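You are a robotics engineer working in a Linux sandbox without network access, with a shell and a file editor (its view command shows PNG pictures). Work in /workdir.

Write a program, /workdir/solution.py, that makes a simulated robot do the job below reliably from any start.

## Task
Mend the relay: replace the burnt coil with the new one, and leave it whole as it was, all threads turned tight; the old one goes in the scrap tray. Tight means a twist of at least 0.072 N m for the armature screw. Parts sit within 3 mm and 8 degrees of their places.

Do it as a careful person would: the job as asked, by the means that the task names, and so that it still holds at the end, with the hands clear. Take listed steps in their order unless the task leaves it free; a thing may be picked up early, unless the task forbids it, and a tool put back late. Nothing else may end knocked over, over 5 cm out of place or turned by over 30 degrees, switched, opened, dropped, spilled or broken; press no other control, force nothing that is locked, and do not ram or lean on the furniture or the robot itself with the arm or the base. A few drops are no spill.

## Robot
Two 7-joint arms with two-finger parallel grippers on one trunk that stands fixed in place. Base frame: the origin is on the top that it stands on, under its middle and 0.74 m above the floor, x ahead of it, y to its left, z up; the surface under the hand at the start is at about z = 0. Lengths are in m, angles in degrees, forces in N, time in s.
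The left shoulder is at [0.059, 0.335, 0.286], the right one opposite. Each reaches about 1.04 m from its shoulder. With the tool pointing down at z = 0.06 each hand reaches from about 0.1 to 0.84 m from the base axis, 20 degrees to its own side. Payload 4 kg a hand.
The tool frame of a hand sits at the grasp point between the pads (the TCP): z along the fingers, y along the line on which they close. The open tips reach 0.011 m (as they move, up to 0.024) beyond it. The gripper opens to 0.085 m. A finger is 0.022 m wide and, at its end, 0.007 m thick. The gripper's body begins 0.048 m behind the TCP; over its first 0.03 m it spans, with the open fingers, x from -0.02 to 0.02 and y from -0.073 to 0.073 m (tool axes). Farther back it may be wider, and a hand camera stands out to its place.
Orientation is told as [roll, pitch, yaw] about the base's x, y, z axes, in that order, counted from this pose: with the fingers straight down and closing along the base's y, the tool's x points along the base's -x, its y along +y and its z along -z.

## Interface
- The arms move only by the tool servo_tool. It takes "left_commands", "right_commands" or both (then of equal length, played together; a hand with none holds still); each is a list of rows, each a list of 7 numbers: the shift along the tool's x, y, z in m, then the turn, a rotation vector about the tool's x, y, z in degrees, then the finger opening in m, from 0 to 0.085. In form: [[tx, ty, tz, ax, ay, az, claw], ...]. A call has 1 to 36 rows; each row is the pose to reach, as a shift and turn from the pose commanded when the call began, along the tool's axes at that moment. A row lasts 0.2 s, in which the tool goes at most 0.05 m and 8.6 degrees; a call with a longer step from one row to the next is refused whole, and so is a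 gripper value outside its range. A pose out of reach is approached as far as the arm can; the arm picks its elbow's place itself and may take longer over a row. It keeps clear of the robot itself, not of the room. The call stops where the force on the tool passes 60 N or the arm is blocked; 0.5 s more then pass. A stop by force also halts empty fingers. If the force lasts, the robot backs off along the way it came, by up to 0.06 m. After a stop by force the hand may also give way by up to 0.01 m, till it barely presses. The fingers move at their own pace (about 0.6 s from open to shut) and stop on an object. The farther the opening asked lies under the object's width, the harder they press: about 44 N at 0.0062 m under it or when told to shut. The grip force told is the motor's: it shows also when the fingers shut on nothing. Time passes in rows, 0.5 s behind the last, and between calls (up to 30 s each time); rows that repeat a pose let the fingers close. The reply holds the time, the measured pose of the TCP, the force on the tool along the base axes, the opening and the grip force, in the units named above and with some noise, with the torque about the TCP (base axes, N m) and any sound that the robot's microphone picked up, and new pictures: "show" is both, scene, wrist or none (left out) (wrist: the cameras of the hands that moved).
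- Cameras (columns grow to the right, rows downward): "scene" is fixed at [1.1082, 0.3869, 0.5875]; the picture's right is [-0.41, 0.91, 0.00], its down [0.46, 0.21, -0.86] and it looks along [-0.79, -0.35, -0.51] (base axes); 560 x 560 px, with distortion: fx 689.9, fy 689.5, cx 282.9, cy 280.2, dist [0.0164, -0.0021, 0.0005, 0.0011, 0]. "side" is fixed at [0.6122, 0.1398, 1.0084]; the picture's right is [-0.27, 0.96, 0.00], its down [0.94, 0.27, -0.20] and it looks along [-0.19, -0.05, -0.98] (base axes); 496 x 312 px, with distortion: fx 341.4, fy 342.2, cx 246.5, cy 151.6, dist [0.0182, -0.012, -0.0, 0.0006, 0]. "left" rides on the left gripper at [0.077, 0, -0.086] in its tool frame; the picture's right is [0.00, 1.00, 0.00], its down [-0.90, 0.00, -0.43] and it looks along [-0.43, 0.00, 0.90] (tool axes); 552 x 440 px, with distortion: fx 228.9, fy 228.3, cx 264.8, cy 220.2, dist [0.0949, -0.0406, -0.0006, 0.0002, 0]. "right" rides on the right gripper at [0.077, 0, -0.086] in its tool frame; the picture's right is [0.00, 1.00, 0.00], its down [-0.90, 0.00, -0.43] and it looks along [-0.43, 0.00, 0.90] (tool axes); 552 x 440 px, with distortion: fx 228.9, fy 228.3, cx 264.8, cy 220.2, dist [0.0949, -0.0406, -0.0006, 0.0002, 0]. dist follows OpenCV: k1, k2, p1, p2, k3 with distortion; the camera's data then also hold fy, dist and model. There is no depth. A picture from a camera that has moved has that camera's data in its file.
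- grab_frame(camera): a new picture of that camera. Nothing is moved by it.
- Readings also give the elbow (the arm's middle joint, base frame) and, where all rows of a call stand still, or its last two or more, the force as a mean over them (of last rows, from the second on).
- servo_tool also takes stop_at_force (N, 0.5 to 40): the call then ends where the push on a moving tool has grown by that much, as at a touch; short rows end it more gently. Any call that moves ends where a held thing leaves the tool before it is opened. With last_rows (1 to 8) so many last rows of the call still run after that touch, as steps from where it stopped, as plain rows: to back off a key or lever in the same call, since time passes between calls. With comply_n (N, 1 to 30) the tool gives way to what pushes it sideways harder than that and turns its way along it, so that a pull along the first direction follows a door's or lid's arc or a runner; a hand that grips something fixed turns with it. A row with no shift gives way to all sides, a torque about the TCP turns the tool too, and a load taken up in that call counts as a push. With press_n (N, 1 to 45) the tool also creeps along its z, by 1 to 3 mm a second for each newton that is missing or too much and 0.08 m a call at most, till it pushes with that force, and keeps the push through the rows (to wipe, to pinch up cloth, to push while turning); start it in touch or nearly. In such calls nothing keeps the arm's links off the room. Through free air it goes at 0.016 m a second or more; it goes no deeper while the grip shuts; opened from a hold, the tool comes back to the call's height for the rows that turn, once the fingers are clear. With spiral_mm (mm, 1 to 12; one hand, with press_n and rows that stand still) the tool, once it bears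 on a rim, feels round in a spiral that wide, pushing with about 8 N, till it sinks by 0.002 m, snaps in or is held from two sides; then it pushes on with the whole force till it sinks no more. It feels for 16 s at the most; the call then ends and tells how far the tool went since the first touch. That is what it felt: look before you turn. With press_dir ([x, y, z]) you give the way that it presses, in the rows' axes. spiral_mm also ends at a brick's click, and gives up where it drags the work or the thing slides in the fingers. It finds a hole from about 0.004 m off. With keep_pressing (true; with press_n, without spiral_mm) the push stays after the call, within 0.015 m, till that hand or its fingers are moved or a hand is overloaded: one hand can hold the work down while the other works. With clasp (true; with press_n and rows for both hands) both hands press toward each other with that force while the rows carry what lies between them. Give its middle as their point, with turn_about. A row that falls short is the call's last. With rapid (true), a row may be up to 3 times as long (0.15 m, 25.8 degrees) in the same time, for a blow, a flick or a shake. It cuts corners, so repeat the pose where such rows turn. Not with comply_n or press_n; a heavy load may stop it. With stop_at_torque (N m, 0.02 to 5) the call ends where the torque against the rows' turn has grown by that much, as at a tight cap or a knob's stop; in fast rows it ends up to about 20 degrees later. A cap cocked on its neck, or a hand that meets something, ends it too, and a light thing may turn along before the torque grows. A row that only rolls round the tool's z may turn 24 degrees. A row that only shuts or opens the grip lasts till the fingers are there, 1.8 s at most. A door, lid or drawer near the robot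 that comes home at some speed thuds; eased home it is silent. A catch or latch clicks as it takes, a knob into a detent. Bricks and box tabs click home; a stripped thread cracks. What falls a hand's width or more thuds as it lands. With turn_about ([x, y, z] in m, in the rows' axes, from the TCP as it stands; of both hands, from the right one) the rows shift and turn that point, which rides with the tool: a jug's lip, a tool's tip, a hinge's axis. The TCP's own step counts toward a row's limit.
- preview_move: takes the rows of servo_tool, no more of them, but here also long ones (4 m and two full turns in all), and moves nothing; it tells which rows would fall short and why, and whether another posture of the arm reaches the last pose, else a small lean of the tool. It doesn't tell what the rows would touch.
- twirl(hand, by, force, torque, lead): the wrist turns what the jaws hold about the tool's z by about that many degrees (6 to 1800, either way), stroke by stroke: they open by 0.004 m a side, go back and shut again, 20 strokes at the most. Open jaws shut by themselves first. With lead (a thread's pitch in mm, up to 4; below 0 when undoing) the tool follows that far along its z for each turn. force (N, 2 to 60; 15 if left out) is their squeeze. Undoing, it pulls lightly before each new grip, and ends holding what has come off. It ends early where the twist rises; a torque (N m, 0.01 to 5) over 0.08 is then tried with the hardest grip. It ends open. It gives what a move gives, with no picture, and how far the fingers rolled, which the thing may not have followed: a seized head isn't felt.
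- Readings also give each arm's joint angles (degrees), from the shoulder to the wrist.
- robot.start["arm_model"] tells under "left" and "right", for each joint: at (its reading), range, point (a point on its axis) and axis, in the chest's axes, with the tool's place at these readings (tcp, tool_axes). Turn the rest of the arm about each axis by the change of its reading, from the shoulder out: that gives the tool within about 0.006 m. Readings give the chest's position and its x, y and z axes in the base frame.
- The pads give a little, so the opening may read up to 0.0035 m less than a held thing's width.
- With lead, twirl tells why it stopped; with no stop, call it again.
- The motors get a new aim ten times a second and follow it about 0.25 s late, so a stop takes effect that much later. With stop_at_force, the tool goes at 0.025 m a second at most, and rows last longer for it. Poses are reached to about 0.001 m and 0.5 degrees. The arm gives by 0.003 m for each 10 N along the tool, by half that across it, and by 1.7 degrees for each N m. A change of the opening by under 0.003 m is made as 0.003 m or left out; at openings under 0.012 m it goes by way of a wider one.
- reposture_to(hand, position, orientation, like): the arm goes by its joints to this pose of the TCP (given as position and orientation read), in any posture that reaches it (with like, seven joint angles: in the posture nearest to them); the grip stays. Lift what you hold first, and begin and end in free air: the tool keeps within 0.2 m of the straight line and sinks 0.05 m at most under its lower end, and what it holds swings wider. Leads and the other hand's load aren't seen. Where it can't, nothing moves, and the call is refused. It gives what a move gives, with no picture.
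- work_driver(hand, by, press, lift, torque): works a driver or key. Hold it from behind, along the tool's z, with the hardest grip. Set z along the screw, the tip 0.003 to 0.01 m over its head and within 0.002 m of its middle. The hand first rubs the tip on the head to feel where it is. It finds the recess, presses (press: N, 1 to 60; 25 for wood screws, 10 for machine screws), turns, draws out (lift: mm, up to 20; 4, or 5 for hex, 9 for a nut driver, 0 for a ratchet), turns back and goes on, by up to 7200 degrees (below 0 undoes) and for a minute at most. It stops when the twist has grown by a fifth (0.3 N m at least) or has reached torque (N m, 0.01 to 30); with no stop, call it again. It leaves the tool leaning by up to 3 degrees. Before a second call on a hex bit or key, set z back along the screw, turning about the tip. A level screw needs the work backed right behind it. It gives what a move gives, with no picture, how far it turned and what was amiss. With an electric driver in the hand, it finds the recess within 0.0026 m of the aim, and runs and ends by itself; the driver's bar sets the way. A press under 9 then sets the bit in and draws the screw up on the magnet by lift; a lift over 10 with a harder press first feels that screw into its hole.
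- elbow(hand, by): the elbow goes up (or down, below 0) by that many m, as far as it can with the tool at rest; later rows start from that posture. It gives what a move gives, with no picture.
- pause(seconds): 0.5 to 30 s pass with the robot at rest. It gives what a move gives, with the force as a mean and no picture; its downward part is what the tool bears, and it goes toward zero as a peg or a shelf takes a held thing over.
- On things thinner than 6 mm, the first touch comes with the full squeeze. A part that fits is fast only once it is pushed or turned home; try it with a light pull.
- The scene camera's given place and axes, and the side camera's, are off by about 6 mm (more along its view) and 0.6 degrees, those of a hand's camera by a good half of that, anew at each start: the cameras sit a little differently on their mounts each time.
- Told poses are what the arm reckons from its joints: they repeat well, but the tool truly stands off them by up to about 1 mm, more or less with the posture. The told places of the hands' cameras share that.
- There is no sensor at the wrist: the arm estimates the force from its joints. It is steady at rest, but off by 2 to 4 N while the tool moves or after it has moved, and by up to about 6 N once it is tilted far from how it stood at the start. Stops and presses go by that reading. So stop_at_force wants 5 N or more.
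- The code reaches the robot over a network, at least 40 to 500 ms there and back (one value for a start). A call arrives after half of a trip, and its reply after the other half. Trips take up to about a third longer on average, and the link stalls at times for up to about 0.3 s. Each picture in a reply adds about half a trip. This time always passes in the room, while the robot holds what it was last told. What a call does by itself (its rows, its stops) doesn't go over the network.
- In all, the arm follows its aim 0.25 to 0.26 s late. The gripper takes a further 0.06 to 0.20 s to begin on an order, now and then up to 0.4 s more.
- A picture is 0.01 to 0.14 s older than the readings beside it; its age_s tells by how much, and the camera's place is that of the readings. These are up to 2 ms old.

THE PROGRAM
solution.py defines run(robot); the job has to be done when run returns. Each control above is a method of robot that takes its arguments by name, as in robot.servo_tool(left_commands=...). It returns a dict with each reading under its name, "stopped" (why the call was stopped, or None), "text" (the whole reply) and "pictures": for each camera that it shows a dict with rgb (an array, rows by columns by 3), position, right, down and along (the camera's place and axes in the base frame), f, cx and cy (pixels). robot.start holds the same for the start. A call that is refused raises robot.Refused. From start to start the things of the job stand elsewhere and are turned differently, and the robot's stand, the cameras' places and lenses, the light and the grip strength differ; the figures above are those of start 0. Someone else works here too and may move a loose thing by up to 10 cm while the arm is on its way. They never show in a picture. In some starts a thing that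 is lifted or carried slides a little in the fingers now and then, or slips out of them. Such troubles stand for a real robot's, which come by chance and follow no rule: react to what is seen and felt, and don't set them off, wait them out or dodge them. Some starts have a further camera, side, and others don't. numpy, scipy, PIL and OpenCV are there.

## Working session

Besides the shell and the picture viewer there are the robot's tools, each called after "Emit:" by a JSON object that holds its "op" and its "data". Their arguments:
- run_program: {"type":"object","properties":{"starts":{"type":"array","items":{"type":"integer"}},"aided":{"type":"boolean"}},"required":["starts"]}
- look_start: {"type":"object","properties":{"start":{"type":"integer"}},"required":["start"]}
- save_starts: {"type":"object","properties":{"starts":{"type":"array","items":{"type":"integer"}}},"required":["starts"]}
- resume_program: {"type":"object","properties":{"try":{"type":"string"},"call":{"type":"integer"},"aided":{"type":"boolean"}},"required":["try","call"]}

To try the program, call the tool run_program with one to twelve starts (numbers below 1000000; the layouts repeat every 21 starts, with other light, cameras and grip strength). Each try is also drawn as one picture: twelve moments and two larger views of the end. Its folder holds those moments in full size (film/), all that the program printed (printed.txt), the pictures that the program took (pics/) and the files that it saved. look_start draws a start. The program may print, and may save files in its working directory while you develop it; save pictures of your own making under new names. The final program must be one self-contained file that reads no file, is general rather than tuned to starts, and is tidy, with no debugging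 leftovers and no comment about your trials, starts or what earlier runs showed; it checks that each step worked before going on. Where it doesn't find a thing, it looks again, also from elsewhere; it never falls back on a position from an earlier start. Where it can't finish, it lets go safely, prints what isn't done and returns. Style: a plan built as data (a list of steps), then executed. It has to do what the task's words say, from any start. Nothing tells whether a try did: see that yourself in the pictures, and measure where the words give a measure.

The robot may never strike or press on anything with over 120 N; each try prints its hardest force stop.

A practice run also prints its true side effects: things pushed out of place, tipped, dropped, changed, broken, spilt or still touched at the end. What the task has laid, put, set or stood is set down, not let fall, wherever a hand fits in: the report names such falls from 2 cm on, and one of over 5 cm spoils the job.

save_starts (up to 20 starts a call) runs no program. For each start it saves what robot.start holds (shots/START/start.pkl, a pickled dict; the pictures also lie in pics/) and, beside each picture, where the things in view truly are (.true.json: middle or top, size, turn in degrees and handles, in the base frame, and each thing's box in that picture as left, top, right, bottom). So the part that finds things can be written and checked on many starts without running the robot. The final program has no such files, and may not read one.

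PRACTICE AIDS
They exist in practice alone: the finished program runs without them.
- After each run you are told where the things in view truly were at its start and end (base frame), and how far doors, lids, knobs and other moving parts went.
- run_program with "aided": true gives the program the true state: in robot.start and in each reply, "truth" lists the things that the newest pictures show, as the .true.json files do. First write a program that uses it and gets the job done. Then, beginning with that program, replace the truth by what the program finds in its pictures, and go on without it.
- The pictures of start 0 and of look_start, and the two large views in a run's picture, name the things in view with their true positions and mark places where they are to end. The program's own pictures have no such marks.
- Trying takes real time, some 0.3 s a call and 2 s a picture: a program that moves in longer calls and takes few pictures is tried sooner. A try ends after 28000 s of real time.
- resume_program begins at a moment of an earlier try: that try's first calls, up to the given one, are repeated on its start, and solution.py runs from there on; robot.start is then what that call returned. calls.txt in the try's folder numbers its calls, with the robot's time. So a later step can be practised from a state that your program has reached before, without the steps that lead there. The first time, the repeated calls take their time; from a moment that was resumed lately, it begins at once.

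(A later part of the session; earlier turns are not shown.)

```bash
cd /workdir && cat dev/m_bench.py
```

```text
# ---------------------------------------------------------------- finding, taking and putting

LEVEL = (0.004, 0.004, 0, 0, 0, 5)
FREE = (0.004, 0.004, 0.004, 5, 5, 5)
LEANS = [turn(14 * math.cos(a), 14 * math.sin(a)) for a in np.arange(8) * np.pi / 4]
AHEAD = vec(0.48, 0.1, 0)
STATIONS = [down((0.6, 0.17, 0.28), 10, -15), down((0.32, 0.17, 0.32)), down((0.36, 0.17, 0.33), 180)]
RIGHT_REST = down((0.42, -0.29, 0.42), 180)
DRIVER_GRIP = down((-0.019, 0, 0.026), 180)
# By the head, with the shank standing out beside the pads; or end to end, to get it away from an edge.
SCREW_GRIPS = [down((x, y, SHUT_TIPS + 0.001), yaw) for x, y, yaw in ((0.0175, 0, 180), (0.0065, 0.007, 90), (0.0065, -0.007, 90))]
HANDLE_WIDTH = 0.0295

# The TCP's height over an upright part's foot, the opening to come with and the width to expect.
GRIPS = {'cover': (0.05, WIDE, 0.055), 'armature': (0.0255, 0.045, 0.022),
         'burnt coil': (0.04, 0.055, 0.034), 'new coil': (0.026, 0.06, 0.036)}


class Bench:
    """What is known of the things on the table, and how the hands handle them."""

    def __init__(self, robot):
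        self.link = Link(robot)
        self.left, self.right = Hand(self.link, 'left'), Hand(self.link, 'right')
        self.parts = make_parts()
        (self.relay, self.cover, self.armature, self.screw,
         self.burnt, self.coil, self.driver, self.tray) = self.parts.values()
        self.overviews, self.failed_grips = [], []

    @property
    def top(self):
        return 0 if self.relay.pose is None else self.relay.pose[2, 3]

    def seat(self, part):
        return self.relay.pose @ SEATS[part.name]

    def seated(self, part):
        """Whether the part's pose is that of its place in the relay."""
        if part.name not in SEATS:
            return False
        miss = inv(self.seat(part)) @ part.pose
        return norm(miss[:3, 3]) < 0.004 and miss[2, 2] > 0.99 and abs(wrap(heading(miss), part.period)) < 8

    def besides(self, part):
        return [p for p in self.parts.values() if p is not part and p.state != 'lost']

    def in_front(self, part, pose):
        """The shapes that may hide the part, leaving out the one that it is in."""
        def contains(other):
            point = apply(inv(other.pose) @ pose, part.middle)
            return (point > other.low).all() and (point < other.high).all()

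        return [([*p.solids, *p.unseen], p.pose) for p in self.besides(part) if not contains(p)]

    def in_work_area(self, point):
        """Whether a point is over the table and not at the leaflet, which shows pictures of the parts."""
        aside = point[1] - self.relay.pose[1, 3]
        return aside < 0.3 and (aside > -0.19 or point[0] < 0.38)

    def relief(self, part, margin):
        return Relief(self.besides(part), self.top, margin)

    # ------------------------------------------------------------ seeing

    def may_lean(self, part):
        return part.state in ('loose', 'lost') and part in (self.armature, self.burnt, self.coil, self.driver)

    def fit(self, part, view, pose):
        """The likeness and pose of the part's edges in a view; it leans no other way unless it clearly does."""
        others = self.in_front(part, pose)
        level = refine(part, view, pose, LEVEL, others)
        if not self.may_lean(part):
            return level
        tilted = refine(part, view, level[1], FREE, others)
        return tilted if tilted[0] > level[0] + 0.03 else level

    def match(self, part, view, pose):
        """The likeness and pose of the part in a view, close to this pose. A loose one may be raised or propped up."""
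        others, centre = self.in_front(part, pose), apply(pose, part.middle)
        kinds, starts = [[pose]], [pose]
        if self.may_lean(part) and part.twin is not None:
            plumb, ray = about(part, pose, turn(*lean_of(pose))), centre - view.pose[:3, 3]
            plumb, twin = sorted((plumb, plumb @ part.twin), key=lambda level: level[2, 2] < -0.5)

            def raised(level, height):
                foot = apply(level, part.points)[:, 2].min() - self.top
                return frame(ray * (height - foot) / ray[2]) @ level

            kinds += [[raised(plumb, 0)], [raised(plumb, 0.008)]]
            kinds += [[about(part, raised(plumb, 0.004), lean) for lean in LEANS[i::2]] for i in (0, 1)]
            kinds += [[raised(twin, height)] for height in (0, 0.008)]
        step = turn_step(part, view, centre)
        for kind in kinds:
            square = part.period == 90 and abs(kind[0][2, 2]) > 0.99 and part.state != 'fitted'
            yaws = np.arange(-45, 45, step) if square else step * np.arange(-2, 3)
            turned = [about(part, start, turn(z=yaw)) for start in kind for yaw in yaws]
            starts.append(ranked(part, view, turned, 0.012, others)[0][1])
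        fits = [self.fit(part, view, start) for start in starts]
        return max(fits, key=lambda fit: fit[0] - 0.004 * min(norm(lean_of(fit[1])), 14) + 0.04 * fit[1][2, 2])

    def search(self, part, view, near, radius, wrong=()):
        """The likeness and pose of what looks most like the part in a view, away from places known to be wrong."""
        others = [p for p in self.besides(part) if part.tiny or p.state != 'parked']
        reliefs = [Relief([p for p in others if p is not but], self.top, 0.004) for but in (None, self.relay)]
        seats = [self.seat(part)] if part.colour and part.name in SEATS else []
        core, found = (part.points + part.middle) / 2, []

        def has_room(pose):
            in_relay = any(norm((pose - seat)[:3, 3]) < 0.022 for seat in seats)
            return reliefs[in_relay].sunk(apply(pose, core)) < 0.01

        for rest in part.rests:
            poses, tried, fits = guesses(part, rest, view, self.top, near, radius), [*wrong] * 3, []
            if part is not self.relay and part is not self.tray:
                poses = [pose for pose in poses if self.in_work_area(apply(pose, part.middle))]
            if rest is STILL:
                poses += [seat for seat in seats if view.sees(apply(seat, [part.middle]))]
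            for _, pose in ranked(part, view, poses, 0.03 if part.clear else 0.015):
                centre = apply(pose, part.middle)
                if has_room(pose) and sum(norm(centre - other) < 0.03 for other in tried) < 3:
                    tried.append(centre)
                    fits.append(self.fit(part, view, pose))
                if len(fits) == 6:
                    break
            score, pose = best_of(fits)
            if score > 0.5 * part.sure:
                closer = self.match(part, view, pose)
                score, pose = closer if has_room(closer[1]) else (score, pose)
            found.append((score * (1 if rest is part.rests[0] or part.clear or part.tiny else 0.85), pose))
        return best_of(found)

    def accept(self, part, score, pose):
        if score > part.sure:
            part.pose = pose
            part.state = 'fitted' if self.seated(part) else 'loose'
        return score > part.sure

    def vantages(self, point, distance, rolls):
        """Poses from which the left camera sees a point, the hand keeping to the open part of the table."""
        target = vec(max(point[0], 0.3), max(point[1], AHEAD[1]), point[2])
        poses = [self.left.aimed(target, distance, self.left.leaning(target, roll=roll)) for roll in rolls]
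        return [pose for pose in poses if self.left.reaches(pose)]

    def find(self, part):
        """Look for a lost part, first around where it was, then all over the table; two views have to agree."""
        if part.state != 'lost':
            return
        left, plan, wrong, doubtful = self.left, [], [], []
        self.make_room(left)
        near = AHEAD if part.pose is None else vec(*part.centre[:2], self.top)
        if part is self.cover and norm(near - self.relay.pose[:3, 3]) < 0.05:
            high = self.feel_cover(self.seat(part), 0.09)
            if high > -0.005:
                part.pose, part.state = shift(z=high) @ self.seat(part), 'fitted'
                return
        left.opening = WIDE
        if part.pose is not None:
            plan = [(pose, near, 0.25) for pose in self.vantages(near, 0.25 if part.tiny else 0.33, (0, -70, 70))]
        aside = [shift(0.04, 0.07) @ station @ turn(z=-40) for station in STATIONS]
        plan += [(pose, near if part.clear else AHEAD, 0.6) for pose in STATIONS[::-1] + aside]
        for station, around, radius in plan:
            left.go(station)
            score, pose = self.search(part, left.look(), around, radius, wrong)
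            if score > 0.8 * part.sure:
                for vantage in self.vantages(apply(pose, part.middle), 0.24, (35, -35)):
                    left.go(vantage)
                    doubtful.append(self.match(part, left.look(), pose))
                    if self.accept(part, *doubtful[-1]):
                        return
                wrong.append(apply(pose, part.middle))
        score, pose = best_of(doubtful)
        if not self.accept(part, 1.2 * score, pose):
            raise Stuck(f'the {part.name} is nowhere to be seen')

    def feel_cover(self, pose, leeway):
        """How much higher than the top of a cover at this pose the shut fingers meet something."""
        left = self.left
        middle = flat(*apply(pose, self.cover.middle), heading(pose))
        touches = [middle @ down((-0.02, 0, self.cover.middle[2] + SHUT_TIPS), yaw) for yaw in (180, 0)]
        touch = touches[self.best(left, touches, 0, self.cover)]
        left.opening = 0
        left.go(shift(z=leeway + 0.02) @ touch)
        left.move(shift(z=leeway) @ touch, rest=3)
        high = left.touch_down(touch[2, 3])
        left.slide(leeway - high, 0.01)
        left.opening = WIDE
        return high

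    def follow(self, part, view):
        """Bring the part's pose up to date from a view; gives how far it is from where it was thought to be.

        Where the hand has put the armature is known better than a picture shows it.
        """
        before = part.centre
        score, pose = self.match(part, view, part.pose)
        if score < part.sure:
            state, part.state = part.state, 'loose'
            wider, elsewhere = self.search(part, view, before, 0.16)
            if wider > max(part.sure, score + 0.1):
                pose = elsewhere
            elif score > 0.7 * part.sure:
                part.state = state
            else:
                part.lose()
                raise Retry(f'the {part.name} is not where it was')
        in_place = np.linalg.norm(apply(pose, part.points) - apply(part.pose, part.points), axis=1).max() < 0.002
        if not (part is self.armature and part.state == 'parked' and in_place):
            part.pose = pose
        return norm(part.centre - before)

    def measure(self, hand):
        """Look at the relay from all round, to learn its pose as this arm reckons it and how the camera sits."""
        self.make_room(hand)
        hand.opening = WIDE
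        target, views = apply(self.relay.pose, (0, 0, 0.04)), []
        for roll, lean, distance in ((150, 10, 0.27), (60, 5, 0.2), (-30, 15, 0.2), (-120, 5, 0.2), (-120, 20, 0.28)):
            goal = hand.aimed(target, distance, hand.leaning(target, lean, roll))
            if not views:
                hand.go(goal)
            views.append(hand.look(goal))
        mount = hand.mount
        score, pose = calibrate(hand, self.relay, views)
        if score < self.relay.sure:
            hand.mount = mount
            raise Retry(f'the {hand.side} camera does not show the relay clearly')
        if hand is self.left:
            self.relay.pose = pose
            for part in self.parts.values():
                if part.state == 'fitted':
                    part.pose = self.seat(part)
        else:
            hand.offset = hand.offset + (pose - self.relay.pose)[:3, 3]
        return views

    # ------------------------------------------------------------ handling

    def make_room(self, hand):
        """Take the other hand out of this one's way."""
        if hand is self.left:
            other, goal = self.right, RIGHT_REST
        else:
            other, goal = self.left, down((0.48, self.relay.pose[1, 3] + 0.33, 0.3), 180)
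        if norm((other.pose - goal)[:3, 3]) > 0.02:
            other.rise(0.2)
            if other is self.right:
                if other.pose[0, 3] > 0.3:
                    other.rise(0.34)
                else:
                    other.travel(down((0.34, -0.12, 0.38), 180))
            other.travel(goal)

    def troubles(self, hand, goals, width, part, approach=None):
        """For each tool pose: whether it is out of reach, how much it is hindered, and whether the arm is cramped."""
        relief, points = self.relief(part, 0.006), hand_points(width)

        def trouble(goal):
            way = [goal] if approach is None else [goal, above_all(goal @ shift(z=-approach))]
            tries = sum(norm((goal - grip)[:3, 3]) < 0.012 and norm(rotvec(inv(grip) @ goal)) < 15
                        for grip in self.failed_grips)
            sunk = max(math.ceil(relief.sunk(apply(goal, points)) / 0.004), 0)
            return not all(map(hand.reaches, way)), sunk + 3 * tries, hand.cramped(goal)

        return [trouble(goal) for goal in goals]

    def best(self, hand, goals, width, part, approach=None):
        """Which of these tool poses, given in order of preference, the arm takes with the least trouble."""
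        troubles = self.troubles(hand, goals, width, part, approach)
        return troubles.index(min(troubles))

    def bother(self, hand, part, grips):
        """Whether the best grip of this kind is out of reach, and how much it is hindered."""
        goals, opening, _ = grips(hand, part)
        return min(self.troubles(hand, goals, opening, part, 0.14))[:2]

    def fallen(self, part):
        return part not in (self.driver, self.screw) and part.pose[2, 2] < 0.8

    def grips(self, hand, part):
        """Ways to take the part as it lies: tool poses, the opening to come with and the width to expect."""
        pose = part.pose
        if part is self.driver:
            grip = pose @ inv(part.rests[0]) @ DRIVER_GRIP
            return [grip @ shift(-back) @ turn(z=roll) @ turn(y=lean) for lean in (0, 25, -25)
                    for back in (0, 0.03, 0.055) for roll in (0, 180)], 0.05, HANDLE_WIDTH
        if part is self.screw and pose[2, 2] < -0.9:
            point = (*part.centre[:2], self.top + SHUT_TIPS + 0.001)
            return [down(point, yaw) @ shift(0.006) for yaw in (180, 90, 270)], 0.02, 0.0075
        if part is self.screw:
            return [pose @ inv(part.rests[0]) @ grip for grip in SCREW_GRIPS], 0.02, 0.0105
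        if self.fallen(part):
            return self.righting_grips(part)
        if part.state == 'loose' and part in (self.coil, self.burnt):
            point = apply(pose, (0, 0, 0.033))
            return [frame(point, rot(0, 0, swing) @ hand.leaning(point)) @ shift(z=-0.006)
                    for swing in (0, 25, -25, 55, -55, 90, -90, 180)], 0.06, 0.034
        height, opening, width = GRIPS[part.name]
        yaws = (0, 180) if part is self.armature else (180, 0)
        return [pose @ down((0, 0, height), yaw) for yaw in yaws], opening, width

    def righting_grips(self, part):
        """Grips on a fallen part, the hand leaning toward the side that is to be up after a quarter turn."""
        x, y, z = part.pose[:3, :3].T
        if part is self.cover:
            size = part.high - part.low
            ups, width = ([z, -z], size[1]) if abs(x[2]) > 0.7 else ([x, -x], size[1 if z[2] < -0.7 else 2])
            corners = [np.round(part.pose[:3, :3].T @ (up + (0, 0, 1))) for up in ups]
            points = [apply(part.pose, part.middle + corner * (size / 2 - 0.014)) for corner in corners]
        else:
            ups, width = [z] if z[2] > -0.6 else [y, -y], 0.07 if part is self.armature else 0.034
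            points = [part.centre if part is self.armature else apply(part.pose, (0, 0, 0.032))] * 2
        goals = [down(point, math.degrees(math.atan2(-up[1], -up[0])), -30) for point, up in zip(points, ups)]
        return self.off_the_floor(part, goals, width)

    def plumb_grips(self, hand, part):
        """Grips across the narrow side of a fallen part, to take it as it lies to where there is more room."""
        size = part.high - part.low
        across = np.where(abs(part.pose[2, :3]) < 0.7, size, 1).argmin()
        point = (*part.centre[:2], apply(part.pose, part.points)[:, 2].max() - 0.014)
        yaw = math.degrees(math.atan2(part.pose[1, across], part.pose[0, across]))
        return self.off_the_floor(part, [down(point, yaw + roll) for roll in (90, -90)], size[across])

    def off_the_floor(self, part, goals, width):
        """These grips, drawn back till the fingers clear what the part lies on."""
        floor = max(self.top, apply(part.pose, part.points)[:, 2].min()) + 0.002
        depth = max(floor - apply(goals[0], hand_points(width))[:, 2].min(), 0)
        return [goal @ shift(z=depth / goal[2, 2]) for goal in goals], min(width + 0.028, WIDE), width

    def pick(self, hand, part):
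        """Close the hand on the part, following it with the camera on the way in."""
        self.find(part)
        self.make_room(hand)
        if part.period <= 180 and part.pose[0, 0] < 0 and part.pose[2, 2] > 0.8:
            part.pose = part.pose @ turn(z=180)
        hemmed_in = self.fallen(part) and self.bother(hand, part, self.plumb_grips) < self.bother(hand, part, self.grips)
        grips = self.plumb_grips if hemmed_in else self.grips
        goals, opening, width = grips(hand, part)
        state, fixed = part.state, part.state == 'fitted' and part is not self.armature
        proper = state == 'fitted' or state == 'parked' and part is self.driver
        choice = 0 if proper else self.best(hand, goals, opening, part, 0.14)

        def goal():
            return grips(hand, part)[0][choice]

        def look(*goals, **options):
            before = goal()
            moved = self.follow(part, hand.look(*goals, **options))
            if moved > 0.02 or part.state != state or norm(rotvec(inv(before) @ goal())) > 50:
                raise Retry(f'the {part.name} has been moved')

        hand.opening = WIDE
        self.failed_grips.append(goal())
        hand.go(goal() @ shift(z=-0.14))
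        if not fixed:
            look()
        if not fixed and part is self.cover and abs(part.pose[2, 2]) > 0.8:
            hollow = self.feel_cover(part.pose, 0.015) < -0.005
            look(goal() @ shift(z=-0.14))
            if hollow == (part.pose[2, 2] > 0):
                part.pose = about(part, part.pose, turn(x=180), part.pose[:3, :3])
                raise Retry('the cover stands the other way up')
        hand.opening, self.failed_grips[-1] = opening, goal()
        if not fixed:
            look(goal() @ shift(z=-0.05), **({} if proper else {'stop_at_force': 15}))
        hand.move(goal() @ shift(z=-0.05), rest=1)
        if not hand.advance(goal() @ shift(z=-0.001)):
            if not fixed:
                part.lose()
            raise Retry(f'the fingers met something on their way to the {part.name}')
        hand.settle(goal())
        if not (fixed or part.clear or part.tiny):
            look()
            if norm((goal() - hand.pose)[:3, 3]) > 0.006:
                raise Retry(f'the {part.name} has shifted')
        if part is self.armature:
            hand.close_in(goal(), width)
        if not hand.close(width):
            part.lose()
            raise Retry(f'the grip on the {part.name} is not right')
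        if not hemmed_in:
            self.failed_grips = []
        round_side = part is self.driver or state == 'loose' and part in (self.coil, self.burnt)
        hand.take(part, pinched(part, inv(hand.pose) @ part.pose, round_side))

    def review_hold(self, hand):
        if hand.part not in (self.cover, self.screw):
            hand.held = in_fingers(hand.part, hand.look(), hand.held)

    def carry(self, hand, *goals):
        """Take what the hand holds to above the last goal, as low as the other things allow."""
        relief = self.relief(hand.part, 0.016)
        points = np.vstack([apply(hand.held, hand.part.points), hand_points(hand.width)])
        poses = [hand.pose] + hand.path(goals, 0.02, 7)
        heights = []
        for pose in poses:
            body = apply(pose, points)
            heights.append(pose[2, 3] + max(relief.sunk(body) + 0.016, self.top + 0.026 - body[:, 2].min()))
        heights[0], heights[-1] = max(heights[0], poses[0][2, 3]), max(heights[-1], poses[-1][2, 3] + 0.02)
        hill = np.minimum(np.maximum.accumulate(heights), np.maximum.accumulate(heights[::-1])[::-1])
        hand.move(*(at_height(pose, hill[max(i - 1, 0):i + 2].max()) for i, pose in enumerate(poses)), rest=1)

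    def hover(self, hand, place):
        """Carry the held part over a place; gives the hand's pose that puts it there."""
        self.carry(hand, place @ inv(hand.held))
        held = hand.held
        self.review_hold(hand)
        if hand.held is not held:
            self.carry(hand, place @ inv(hand.held))
        return place @ inv(hand.held)

    def bring(self, hand, place):
        """Carry the held part over a place and lower it till it touches; gives how much too high it stands."""
        return hand.lower(self.hover(hand, place))

    def release(self, hand, state, pose):
        """Let go, back off and give a view of the part."""
        part = hand.part
        hand.let_go()
        part.state, part.pose = state, pose
        hand.back_off(0.05)
        hand.opening = WIDE
        return hand.look(hand.pose @ shift(z=-0.04))

    def spot(self, hand, origin, tried):
        """A pose for the held part, laid as at origin, on bare table beside the relay and away from those tried."""
        part, (x, y) = hand.part, self.relay.pose[:2, 3]
        wish = {self.coil: (0.48, y + 0.19), self.cover: (0.62, y + 0.2), self.armature: (x + 0.02, y + 0.1),
                self.driver: (0.36, y + 0.13)}.get(part, (x - 0.06, y + 0.11))
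        wish = vec(*wish, self.top)
        reliefs = [(self.relief(part, margin), weight) for margin, weight in ((0.007, 3), (0.02, 0.3), (0.035, 0.1))]
        reach = norm((part.high - part.low)[:2] if part is self.cover else part.high - part.low) / 2 + 0.005
        disc = np.array([p for p in grid(reach, 0.006) if norm(p) < reach])
        gripper = np.vstack([hand_points(min(hand.width + 0.026, WIDE)), hand_points(WIDE) - (0, 0, 0.09)])

        def cost(spot):
            points = spot + disc
            seen = [view.clutter(points) for view in self.overviews if view.sees(points).all()]
            crowded = sum(weight for relief, weight in reliefs if relief.sunk(points) > 0.003)
            return (norm(spot - wish) + 3 * min(seen, default=0.05) + crowded
                    + sum(norm(spot - apply(place, part.middle)) < 0.06 for place in tried))

        options = []
        for spot in wish + grid(0.24, 0.02):
            if 0.085 < spot[1] - y < 0.225 and 0.35 < spot[0] < 0.72:
                crowded = cost(spot)
                for yaw in (0, 90, 180, 270):
                    place = flat(*spot, yaw + 45 * (part is self.coil)) @ origin
                    goal = place @ inv(hand.held)
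                    blocked = reliefs[0][0].sunk(apply(goal, gripper)) > 0.002 or hand.cramped(goal)
                    options.append((crowded + 2 * blocked + norm(rotvec(goal @ inv(hand.pose))) / 1000, place))

        def can_be_righted(place):
            part.pose = place
            return not self.fallen(part) or not any(self.bother(hand, part, self.grips))

        for choosy in (True, False):
            for price, place in sorted(options, key=lambda option: option[0]):
                if choosy and price > 1:
                    break
                if all(hand.reaches(place @ inv(hand.held) @ shift(z=-back)) for back in (0, 0.1)):
                    if not choosy or can_be_righted(place):
                        return place
        raise Stuck(f'there is no place to put the {part.name}')

    def set_down(self, hand):
        """Put the held part on a bare spot, as nearly upright as the grip allows."""
        part, tried, high = hand.part, [], 0
        self.review_hold(hand)

        def trouble(rest):
            lean, _, plumb = (rest @ inv(hand.held))[2, :3]
            return plumb > -0.35 or lean < -0.7, rest is not part.rests[0], plumb < -0.7

        rest = min((part.rests[0], turn(y=90), turn(y=-90), turn(x=90), turn(x=-90), turn(x=180)), key=trouble)
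        tool = rest @ inv(hand.held)
        lowest = min(apply(rest, part.points)[:, 2].min(), apply(tool, hand_points(hand.width))[:, 2].min() + 0.001)
        origin = frame(-vec(*apply(rest, part.middle)[:2], lowest)) @ rest
        for _ in range(3):
            tried.append(self.spot(hand, origin, tried))
            before, high = high, self.bring(hand, tried[-1])
            if high < 0.004 or abs(high - before) < 0.002:
                break
        place = shift(z=self.top - apply(part.pose, part.points)[:, 2].min()) @ part.pose
        self.follow(part, self.release(hand, 'loose' if part is self.driver else 'parked', place))
```

```bash
cd /workdir && sed -n 1,330p dev/m_job.py
```

```text
# ---------------------------------------------------------------- the job

SCREW_X = -0.025
HEAD = vec(SCREW_X, 0, 0.086)
# The top of the undone screw's head in the armature's frame: standing on its post, and hanging free.
STANDING_HEAD, HANGING_HEAD = vec(-0.033, 0, 0.0115), vec(-0.033, 0, 0.0065)
PLATE_HOLE = vec(-0.033, 0, 0.003)
# How far the head rises at least till the screw is out of its thread.
THREAD = 0.0035
TIP = vec(0, 0, 0.168)
AIMS = 0.001 * np.array([(0, 0), (1, 0), (-1, 0), (0, 1), (0, -1), (0, 0), (2, 0), (-2, 0), (0, 2), (0, -2)])


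class Job(Bench):
    """The steps of the repair. Each one can be begun again after a setback."""

    def __init__(self, robot):
        super().__init__(robot)
        self.driver_place = self.tab_trust = self.head_picture = self.tight_head = self.watch_error = None
        self.driver_out = self.screw_out = self.snapped = False
        self.head = HEAD[2]

    def survey(self):
        left = self.left
        self.make_room(left)
        self.overviews = []
        for station in STATIONS:
            left.go(station)
            self.overviews.append(left.look())
        self.spot_out(self.relay, self.overviews)
        views = self.overviews + self.measure(left)[::4]
        for part in (self.cover, self.armature, self.burnt):
            part.pose, part.state = self.seat(part), 'fitted'
        for part in (self.tray, self.driver, self.coil):
            self.spot_out(part, views)

    def spot_out(self, part, views):
        part.lose()
        if not self.accept(part, *best_of(self.search(part, view, AHEAD, 0.6) for view in views)):
            self.find(part)

    def measure_relay(self):
        self.measure(self.left)
        self.measure(self.right)

    # ------------------------------------------------------------ the parts

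    def lift(self, part):
        """Take a part in the left hand and draw it off what it stands on."""
        left = self.left
        self.find(part)
        screwed_on = part is self.armature and part.state == 'fitted'
        self.pick(left, part)
        if not screwed_on:
            left.slide(0.012, 0.002)
            return
        if self.head_picture is None:
            self.head_picture = section(left.view, apply(self.seat(part), STANDING_HEAD), 0.0045)
        gripped = left.pose
        stopped = left.slide(0.012, 0.001, stop_at_force=8)['stopped']
        if not stopped:
            self.review_hold(left)
        if stopped or apply(inv(self.relay.pose) @ left.pose @ left.held, (-0.033, 0, 0))[2] < 0.08:
            left.advance(gripped)
            self.release(left, 'fitted', self.seat(part))
            raise Unscrew('the screw still holds the armature')

    def set_aside(self, name):
        part = self.parts[name]
        for _ in range(4):
            if part.state == 'parked' and (part is self.cover or not self.fallen(part)):
                return
            self.lift(part)
            self.set_down(self.left)
        raise Retry(f'the {name} does not stand')

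    def ready_coil(self):
        """Stand the new coil on the table, and turn its frame so that its tabs are on the y sides."""
        left, coil = self.left, self.coil
        if coil.state == 'fitted' or coil.state == 'parked' and not self.fallen(coil) and self.tab_trust is not None:
            return
        self.tab_trust = None
        self.set_aside(coil.name)
        contrast, first = {}, 225 + wrap(heading(coil.pose) - 225, 90)
        for yaw in (first, first + 90):
            goals = [left.aimed(apply(coil.pose, (0, 0, 0.015)), 0.17, facing(0, -pitch, yaw + back))
                     for pitch in (40, 25) for back in (0, 180)]
            goal = goals[self.best(left, goals, WIDE, None)]
            goal[2, 3] += max(self.relief(None, 0.01).sunk(apply(goal, hand_points(WIDE))) + 0.01, 0)
            left.go(goal)
            view = left.look()
            if self.follow(coil, view) > 0.01 or coil.state != 'parked':
                raise Retry('the new coil has been moved')
            side = 90 * round(heading(inv(coil.pose) @ goal) / 90)
            contrast[side % 180] = tab_contrast(view, coil.pose @ turn(z=side)) + 0.03
        left.back_off(0.04)
        self.tab_trust = min(abs(math.log(contrast[90] / contrast[0])), 2)
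        if contrast[0] > contrast[90]:
            coil.pose = coil.pose @ turn(z=90)

    def in_tray(self, part):
        point = apply(inv(self.tray.pose), part.centre)
        return (abs(point) < (0.055, 0.04, 0.04)).all()

    def scrap_coil(self):
        left, burnt, tray = self.left, self.burnt, self.tray
        self.find(tray)
        self.find(burnt)
        if self.in_tray(burnt):
            return
        if burnt.state != 'fitted':
            self.set_aside(burnt.name)
        self.lift(burnt)

        def place():
            square = flat(*tray.pose[:3, 3], wrap(heading(tray.pose), 180)) @ shift(0.015, 0, 0.004)
            return self.facing_left_arm(square)

        via = [down((self.relay.pose[0, 3] - 0.09, self.relay.pose[1, 3], 0.1), 180)]
        for _ in range(3):
            self.carry(left, *via, shift(z=0.04) @ place() @ inv(left.held))
            via = []
            if self.follow(tray, left.look()) < 0.008:
                break
        if abs(self.bring(left, place())) > 0.009:
            tray.lose()
            raise Retry('the burnt coil did not reach the floor of the tray')
        self.follow(burnt, self.release(left, 'parked', place()))
        if not self.in_tray(burnt):
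            raise Retry('the burnt coil is not in the tray')

    def facing_left_arm(self, place):
        """The place of a held part that is the same both ways round, the way that has the camera on the far side."""
        return place if (place @ inv(self.left.held))[0, 0] > 0 else place @ turn(z=180)

    def too_high(self, place):
        return (self.left.pose @ self.left.held - place)[2, 3]

    def seen_too_high(self, place):
        """How far above its place the held part shows, whether or not it has slid in the fingers."""
        part, view = self.left.part, self.left.look()
        starts = ranked(part, view, [shift(z=rise) @ place for rise in (0, 0.003, 0.006)], 0.003)
        _, pose = best_of(refine(part, view, start, (0.002, 0.002, 0.003, 0, 0, 0)) for _, start in starts)
        return (pose - place)[2, 3]

    def confirm_seated(self, part, place):
        self.follow(part, self.release(self.left, 'fitted', place))
        miss = inv(place) @ part.pose
        if part.state != 'fitted' or norm(miss[:2, 3]) > 0.0027 or abs(heading(miss)) > 6:
            part.state = 'loose'
            raise Retry(f'the {part.name} does not sit in its place')

    def fit_coil(self):
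        left, coil = self.left, self.coil
        self.find(coil)
        if coil.state == 'fitted':
            return
        self.ready_coil()
        self.lift(coil)
        seat = self.facing_left_arm(self.seat(coil))
        if self.bring(left, seat) > 0.003:
            left.press(8, spiral_mm=4)
        left.press(12)
        if self.too_high(seat) > 0.0025 and self.seen_too_high(seat) > 0.004:
            self.tab_trust -= 1.5
            if self.tab_trust < 0:
                self.tab_trust, left.held = 1, left.held @ turn(z=90)
            raise Retry('the new coil does not go into its socket')
        self.confirm_seated(coil, seat)

    def lay_screw(self):
        """Find the fallen screw from close by, and tip it over if it stands on its head."""
        left, screw = self.left, self.screw
        if screw.pose is None:
            screw.pose = self.relay.pose @ shift(y=0.1)
        for _ in range(5):
            self.find(screw)
            left.opening = WIDE
            left.go(left.aimed(screw.centre, 0.16, left.leaning(screw.centre)))
            if self.accept(screw, *self.search(screw, left.look(), screw.centre, 0.1)):
                if screw.pose[2, 2] > -0.9:
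                    return
                self.lift(screw)
                tilted = turn(y=-50) @ down((0, 0, 0), 180) @ left.held
                place = self.spot(left, frame((0, 0, 0.005) - apply(tilted, (0, 0, screw.high[2]))) @ tilted, [])
                self.carry(left, place @ inv(left.held))
                left.move(place @ inv(left.held), rest=1)
                left.let_go()
                left.back_off(0.05)
            screw.lose()
        raise Retry('the screw does not lie on its side')

    def replace_screw(self):
        """Stand the fallen screw in the hole of the fitted armature, with the hand nearly level."""
        left, screw = self.left, self.screw
        self.lay_screw()
        self.lift(screw)
        if abs(left.held[1, 2]) > 0.5:
            raise Retry('the screw has to be taken by its head')
        place = self.seat(self.armature) @ frame(STANDING_HEAD) @ shift(z=-screw.high[2])
        goals = [place @ turn(z=yaw) @ inv(left.held) for yaw in (-90, -70, -110)]
        goal = goals[self.best(left, goals, left.width, screw, 0)]
        left.go(shift(z=0.025) @ goal)
        if left.lower(goal) > 0.002:
            left.press(6, spiral_mm=3, press_dir=(-left.pose[2, :3]).tolist())
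        if self.too_high(place) > 0.0025:
            left.slide(0.015, 0.002)
            self.armature.lose()
            raise Retry('the screw does not go into the armature')
        left.room = left.width + 0.006
        left.let_go()
        screw.lose()
        self.screw_out = False
        left.slide(0.03, 0.002)

    def tip_armature(self):
        """Tip the armature low over the table: a screw that has toppled slides off, one that hangs in its hole stays."""
        left, screw = self.left, self.screw
        self.lift(self.armature)
        tilts = [shift(z=0.012) @ turn(y=-angle) @ shift(0.041) for angle in (0, 30, 60, 30, 0)]
        place = self.spot(left, tilts[2], []) @ inv(tilts[2])
        goals = [place @ tilt @ inv(left.held) for tilt in tilts]
        self.carry(left, goals[0])
        left.move(*goals[:3], rest=5)
        left.move(*goals[3:])
        screw.pose, screw.state = place, 'loose'
        self.set_down(left)

    def head_off(self, hole):
        """How far sideways from the hole in its post the screw of the held armature shows, or None."""
        if self.head_picture is None or self.screw_out:
            return None
        view, near = self.left.look(), apply(self.armature.pose, HANGING_HEAD)
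        near[2] = max(near[2], hole[2])
        score, head = head_from_above(view, near, self.head_picture)
        return (head - hole) * (1, 1, 0) if score > 0.5 and norm(head - near) < 0.0045 else None

    def lead_screw_in(self, goal, hole):
        """Bring the screw, which hangs loose in the held armature, into the hole in its post; tells whether it went."""
        left = self.left

        def aim_at(point):
            for _ in range(8):
                off = self.head_off(hole)
                if off is None:
                    off = (apply(self.armature.pose, HANGING_HEAD) - hole) * (1, 1, 0)
                error = vec(*point, goal[2, 3] + 0.009 - left.pose[2, 3]) - off
                if norm(error[:2]) < 0.0003 and abs(error[2]) < 0.001:
                    break
                left.hop(0.8 * error)

        def sinks_to(height):
            left.slide(goal[2, 3] + height - left.pose[2, 3], 0.0005)
            off = self.head_off(hole)
            return off is None or norm(off) < 0.0015

        left.move(shift(z=0.02) @ goal, shift(z=0.009) @ goal, step=0.003, rest=1)
        for aim in AIMS[:5]:
            aim_at(0.8 * aim)
            if all(sinks_to(height) for height in (0.006, 0.0045)):
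                left.settle(at_height(goal, left.pose[2, 3]))
                return True
            left.slide(goal[2, 3] + 0.009 - left.pose[2, 3], 0.001)
        return False

    def fit_armature(self):
        self.find(self.armature)
        if self.armature.state != 'fitted':
            self.lay_armature_on()
        if self.screw_out:
            self.replace_screw()

    def check_hole(self):
        self.screw_out = bool(hole_from_above(self.left.view, apply(self.armature.pose, PLATE_HOLE))[0] > 0.8)

    def lay_armature_on(self):
        left, armature = self.left, self.armature
        self.set_aside(armature.name)
        self.pick(left, armature)
        self.check_hole()
        left.slide(0.012, 0.002)
        if left.held[0, 0] > 0:
            raise Retry('the armature has to be taken from its other end')
        seat = self.seat(armature)
        goal, hole = self.hover(left, seat), apply(seat, STANDING_HEAD)
        if self.screw_out:
            lies = left.lower(goal) < 0.003
        else:
            lies = self.lead_screw_in(goal, hole) and left.touch_down(goal[2, 3]) < 0.003
        off = self.head_off(hole)
        if not lies or off is not None and norm(off) > 0.002:
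            left.slide(0.012, 0.001)
            raise Retry('the armature does not lie on its posts with the screw standing in its hole')
        self.confirm_seated(armature, seat)
        self.check_hole()

    def snap(self, forces):
        self.snapped = any('heard: snap' in self.left.press(force)['text'] for force in forces)

    def fit_cover(self):
        left, cover = self.left, self.cover
        if self.snapped:
            return
        self.lift(cover)
        if left.held[2, 2] > -0.95:
            raise Retry('the cover has to be stood up first')
        seat = self.facing_left_arm(self.seat(cover))
        if self.bring(left, seat) > 0.004:
            left.press(8, spiral_mm=5)
        if self.too_high(seat) > 0.008:
            raise Retry('the cover does not go over the relay')
        self.snap((15, 23, 30))
        if not self.snapped and self.too_high(seat) > 0.004:
            raise Retry('the cover does not go onto the base')
        self.release(left, 'fitted', seat)
        if not self.snapped:
            self.push_cover_home()

    def push_cover_home(self):
        """Press on the cover's top with the shut fingers."""
        left = self.left
        touch = self.seat(self.cover) @ down((0, 0, self.cover.high[2] + SHUT_TIPS), 180)
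        left.opening = 0
        left.move(shift(z=0.03) @ touch, rest=4)
        left.advance(shift(z=-0.003) @ touch)
        self.snap((20, 35, 45))
        high = (left.pose - touch)[2, 3]
        left.slide(0.04, 0.01)
```

```bash
cd /workdir && sed -n 330,640p dev/m_job.py
```

```text
        left.slide(0.04, 0.01)
        if not self.snapped and high > 0.001:
            raise Retry('the cover does not snap on')

    # ------------------------------------------------------------ the driver

    @property
    def wielding(self):
        """Whether the left hand holds the driver from behind."""
        return self.left.part is self.driver and self.left.held[2, 2] > 0.75

    @property
    def meeting(self):
        """The right hand's pose while the hands pass the driver."""
        return frame((0.35, self.relay.pose[1, 3] + 0.15, 0.15), rot(0, 0, 8) @ rot(45, 0, 0) @ facing(0, 0, 90))

    def hand_over(self, giver, taker, goal, held):
        taker.move(goal @ shift(z=-0.06), rest=1)
        arrived = taker.advance(goal)
        if arrived:
            taker.settle(goal)
        giver.check_hold()
        if not (arrived and taker.close(HANDLE_WIDTH)):
            raise Retry(f'the {taker.side} hand did not get hold of the driver')
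        taker.take(self.driver, held)
        giver.let_go()

    def fetch_driver(self):
        """The right hand picks the driver up across its handle and passes it to the left one."""
        left, right, driver = self.left, self.right, self.driver
        self.find(driver)
        goals, opening, _ = self.grips(right, driver)
        propped = norm(lean_of(driver.pose @ inv(driver.rests[0]))) > 6 or driver.centre[2] > self.top + 0.022
        if self.driver_out and (propped or self.best(right, goals, opening, driver) > 0):
            self.return_driver()
        lying = driver.pose @ inv(driver.rests[0])
        driver.pose, driver.state = flat(*lying[:2, 3], self.top, heading(lying)) @ driver.rests[0], 'parked'
        self.pick(right, driver)
        if self.driver_place is None:
            self.driver_place = right.pose @ right.held
        self.driver_out = True
        right.slide(0.01, 0.002)
        right.rise(0.15)
        right.travel(self.meeting)
        right.settle(self.meeting)
        self.review_hold(right)
        take = right.pose @ right.held @ inv(driver_in_hand(TIP))
        left.opening = 0.05
        left.travel(take @ shift(z=-0.1))
        self.hand_over(right, left, take, driver_in_hand(TIP))
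        right.back_off(0.12)

    def over_screw(self, height, roll=150, aim=(0, 0)):
        """The left hand's pose that has the driver's tip at this height above the table."""
        return self.relay.pose @ down((SCREW_X + aim[0], aim[1], height), roll) @ frame(-self.left.held[:3, 3])

    @property
    def lookout(self):
        """The right hand's pose from which its camera sees the screw and the driver's tip from the side."""
        return self.relay.pose @ flat(SCREW_X, 0, 0.15, 202) @ shift(0.07) @ turn(y=30) @ down((0, 0, 0), 180)

    @property
    def watching(self):
        return self.wielding and norm((self.right.pose - self.lookout)[:3, 3]) < 0.02

    def watch_screw(self):
        right = self.right
        if not self.watching:
            right.opening = WIDE
            right.rise(0.15)
            right.travel(self.lookout @ shift(z=-0.11))
            right.move(self.lookout)

    def peek(self):
        """The right camera's view from there, set right by where it first showed the screw's head."""
        view, near = self.right.look(), apply(self.relay.pose, HEAD)
        if self.watch_error is None:
            score, head = head_from_side(view, near)
            if score < 0.7:
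                raise Retry('the head of the screw does not show')
            self.watch_error = (head - near) * (1, 1, 0)
            self.head = self.tight_head = head[2] - self.top
        view.tool = frame(-self.watch_error) @ view.tool
        return view

    def screw_stands(self, view):
        """Whether the screw's head shows upright over its hole; if so its height is noted.

        An empty hole looks like a head that is right down, so the head must not have sunk all at once.
        """
        near = apply(self.relay.pose, HEAD)
        score, head = head_from_side(view, near)
        height = head[2] - self.top
        stands = score > 0.7 and norm((head - near)[:2]) < 0.002 and height > self.head - 0.003
        if stands:
            self.head = height
        return stands

    def gauge_tip(self, sense):
        """Hold the driver over the screw and measure with the right camera where its tip is in the left hand."""
        left = self.left
        self.watch_screw()
        if norm((left.pose - self.over_screw(0.13))[:2, 3]) > 0.05:
            left.move(shift(z=0.05) @ left.pose)
            left.travel(self.over_screw(0.135, 112))
        left.rise(self.over_screw(0.125)[2, 3])
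        for height, rolls in ((0.125, (112,)), (0.112, (150 - 85 * sense, 150, 150 + 85 * sense))):
            sightings = []
            for roll in rolls:
                left.move(self.over_screw(height, roll), rest=2)
                sightings.append((self.peek(), left.pose))
            score, tip = locate_tip(sightings, left.held[:3, 3])
            if score > 0.24:
                left.held = driver_in_hand(tip)
        if score < 0.24 or norm(tip[:2]) > 0.01:
            self.return_driver()
            raise Retry('the driver does not sit straight in the fingers')

    def return_driver(self):
        """Lay the driver back where it was taken from, out of whichever hand, or from where it has fallen."""
        left, right, driver = self.left, self.right, self.driver
        if not self.driver_out:
            return
        if self.wielding:
            lying = inv(DRIVER_GRIP) @ driver.rests[0]
            offer = self.meeting @ lying @ inv(driver_in_hand(TIP))
            left.rise(self.over_screw(0.13)[2, 3])
            left.travel(shift(z=0.05) @ offer)
            slid = TIP - left.held[:3, 3]
            closer = min(slid[2], 0.008)
            left.move(offer @ shift(0.28 * slid[0], 0.28 * slid[1], closer), rest=1)
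            right.opening = WIDE
            right.back_off(0.11)
            right.travel(self.meeting @ shift(z=-0.12))
            self.hand_over(left, right, self.meeting, shift(x=closer - slid[2]) @ lying)
            left.move(left.pose @ shift(z=-0.1), step=0.03)
        elif right.part is None:
            self.find(driver)
            if self.bother(right, driver, self.grips)[0]:
                self.lift(driver)
                self.set_down(left)
            self.pick(right, driver)
        self.make_room(right)
        if right.pose[2, 3] > 0.1:
            right.travel(at_height(self.driver_place @ inv(right.held), 0.15))
        self.bring(right, self.driver_place)
        self.follow(driver, self.release(right, 'parked', self.driver_place))
        if norm(driver.centre - apply(self.driver_place, driver.middle)) > 0.025:
            raise Retry('the driver does not lie in its place')
        self.driver_out = False

    def stroke(self, sense, force):
        """Press the tip into the screw and turn it half way round; tells whether it has come up tight."""
        left, tip = self.left, self.left.held[:3, 3]
        wrist, hover = left.read('joint angles')[6], left.pose[2, 3]

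        def twist(degrees, rows, torque):
            steps = [STILL] * 6 + [turn(z=sense * degrees * (i + 1) / rows) for i in range(rows)]
            stop = {'stop_at_torque': torque} if sense > 0 else {}
            return 'torque' in (left.send(steps, press_n=force, turn_about=tip.tolist(), **stop)['stopped'] or '')

        nearly_down = sense > 0 and self.head < self.tight_head + 0.0008
        tight = twist(90 if nearly_down else 179.9, 22, 0.3) and twist(24, 12, 0.25)
        left.slide(hover - left.pose[2, 3], 0.003)
        back = np.clip(left.arm.sense * (wrist - left.read('joint angles')[6]), -179.9, 179.9)
        left.send([turn(z=back * min(i + 1, 9) / 9) for i in range(10)])
        return tight

    def strokes(self, sense):
        """Work the screw under the right camera's eye, for as long as it stands in its hole.

        Gives, stroke by stroke, the rises of its head and whether it is tight.
        """
        left, rises, stalls, misses, doubts, tight, known = self.left, [], 0, 0, 0, False, None
        for _ in range(90):
            if known is None:
                self.gauge_tip(sense)
            goal = self.over_screw(self.head + 0.007, 150 + 90 * sense, AIMS[stalls % len(AIMS)])
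            left.move(goal, step=0.01, rest=1)
            left.settle(goal, left.held[:3, 3])
            view = self.peek()
            off = tip_off(view, left.pose, left.held[:3, 3])
            expected, slack = (0, vec(0.0018, 0.003) + 0.001 * doubts) if known is None else (known, (0.0009, 0.003))
            if (abs(off - expected) > slack).any():
                doubts, known = doubts + (known is None), None
                continue
            if known is None:
                doubts, known = 0, off
            if not self.screw_stands(view):
                known, misses = None, misses + 1
                if misses > 2:
                    return
                continue
            rises.append(self.head - self.tight_head)
            yield rises, tight
            if len(rises) > 5 and sense * (rises[-6] - rises[-1]) < 0.0005:
                rises, stalls = rises[-1:], stalls + 1
                if sense > 0 and rises[-1] > 0.8 * THREAD and stalls > 2:
                    raise Unscrew('the screw does not find its thread')
            tight = self.stroke(sense, min(6 + 2 * stalls, 12))
        raise Retry('the screw does not follow the driver')

    def undo_screw(self):
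        if not self.wielding:
            self.find(self.armature)
            if self.armature.state != 'fitted':
                return
            self.fetch_driver()
        for rises, _ in self.strokes(-1):
            if len(rises) > 3 and rises[-1] > THREAD and rises[-1] - rises[-4] < 0.0004:
                self.head_picture = None
                return

    def tighten_screw(self):
        if not self.wielding:
            self.find(self.armature)
            if self.armature.state != 'fitted' or self.screw_out:
                self.return_driver()
                self.fit_armature()
            self.fetch_driver()
        was_tight = False
        for rises, tight in self.strokes(1):
            if tight and was_tight:
                if rises[-1] > 0.0012:
                    raise Unscrew('the screw binds before it is down')
                return
            was_tight = tight
        self.return_driver()
        self.tip_armature()
        raise Retry('the screw does not stand in its hole')

    # ------------------------------------------------------------ setbacks and the end

    def recover(self):
        """Draw the empty hands back, and put down what the hands hold but for a driver that is at work."""
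        for hand in (self.right, self.left):
            if hand.part is None and hand.pose[2, 3] < 0.22 and not self.watching:
                if hand.opening == 0:
                    hand.let_go()
                hand.back_off(0.12)
        if self.driver.state == 'lost' and self.armature.state == 'fitted' and self.head > 0.087:
            self.armature.lose()
        if self.right.part:
            self.return_driver()
        if self.left.part and not self.wielding:
            self.set_down(self.left)

    def clear_hands(self):
        self.make_room(self.left)
        self.make_room(self.right)

    def give_up(self):
        def lay_down(hand):
            if hand.part:
                hand.advance(at_height(hand.pose, self.top + 0.025))
                hand.let_go()
            hand.rise(SAFE_HEIGHT)

        for action in (self.recover, self.return_driver, lambda: lay_down(self.left), lambda: lay_down(self.right)):
            try:
                action()
            except (Retry, Stuck, self.link.robot.Refused):
                continue


PLAN = [
    ('look the table over', Job.survey),
    ('take the cover off', Job.set_aside, 'cover'),
    ('measure the open relay', Job.measure_relay),
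    ('undo the armature screw', Job.undo_screw),
    ('put the screwdriver back', Job.return_driver),
    ('stand the new coil ready', Job.ready_coil),
    ('take the armature off', Job.set_aside, 'armature'),
    ('put the burnt coil in the scrap tray', Job.scrap_coil),
    ('fit the new coil', Job.fit_coil),
    ('put the armature on', Job.fit_armature),
    ('tighten the armature screw', Job.tighten_screw),
    ('put the screwdriver back again', Job.return_driver),
    ('snap the cover on', Job.fit_cover),
    ('take the hands clear', Job.clear_hands),
]
MOST_SETBACKS = 20


def run(robot):
    job, setbacks = Job(robot), [0] * len(PLAN)
    index, troubled = 0, False
    while index < len(PLAN):
        text, action, *arguments = PLAN[index]
        try:
            if troubled:
                job.recover()
            action(job, *arguments)
            index, troubled = index + 1, False
        except (Retry, Stuck, robot.Refused) as trouble:
            print(f'{text}: {trouble}')
            setbacks[index] += 1
            if isinstance(trouble, Stuck) or setbacks[index] > MOST_SETBACKS:
                job.give_up()
                print('Not done:', '; '.join(step[0] for step in PLAN[index:]))
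                return
            if isinstance(trouble, Unscrew):
                index = [step[1] for step in PLAN].index(Job.undo_screw)
            troubled = True
    print('The relay is mended.')
```

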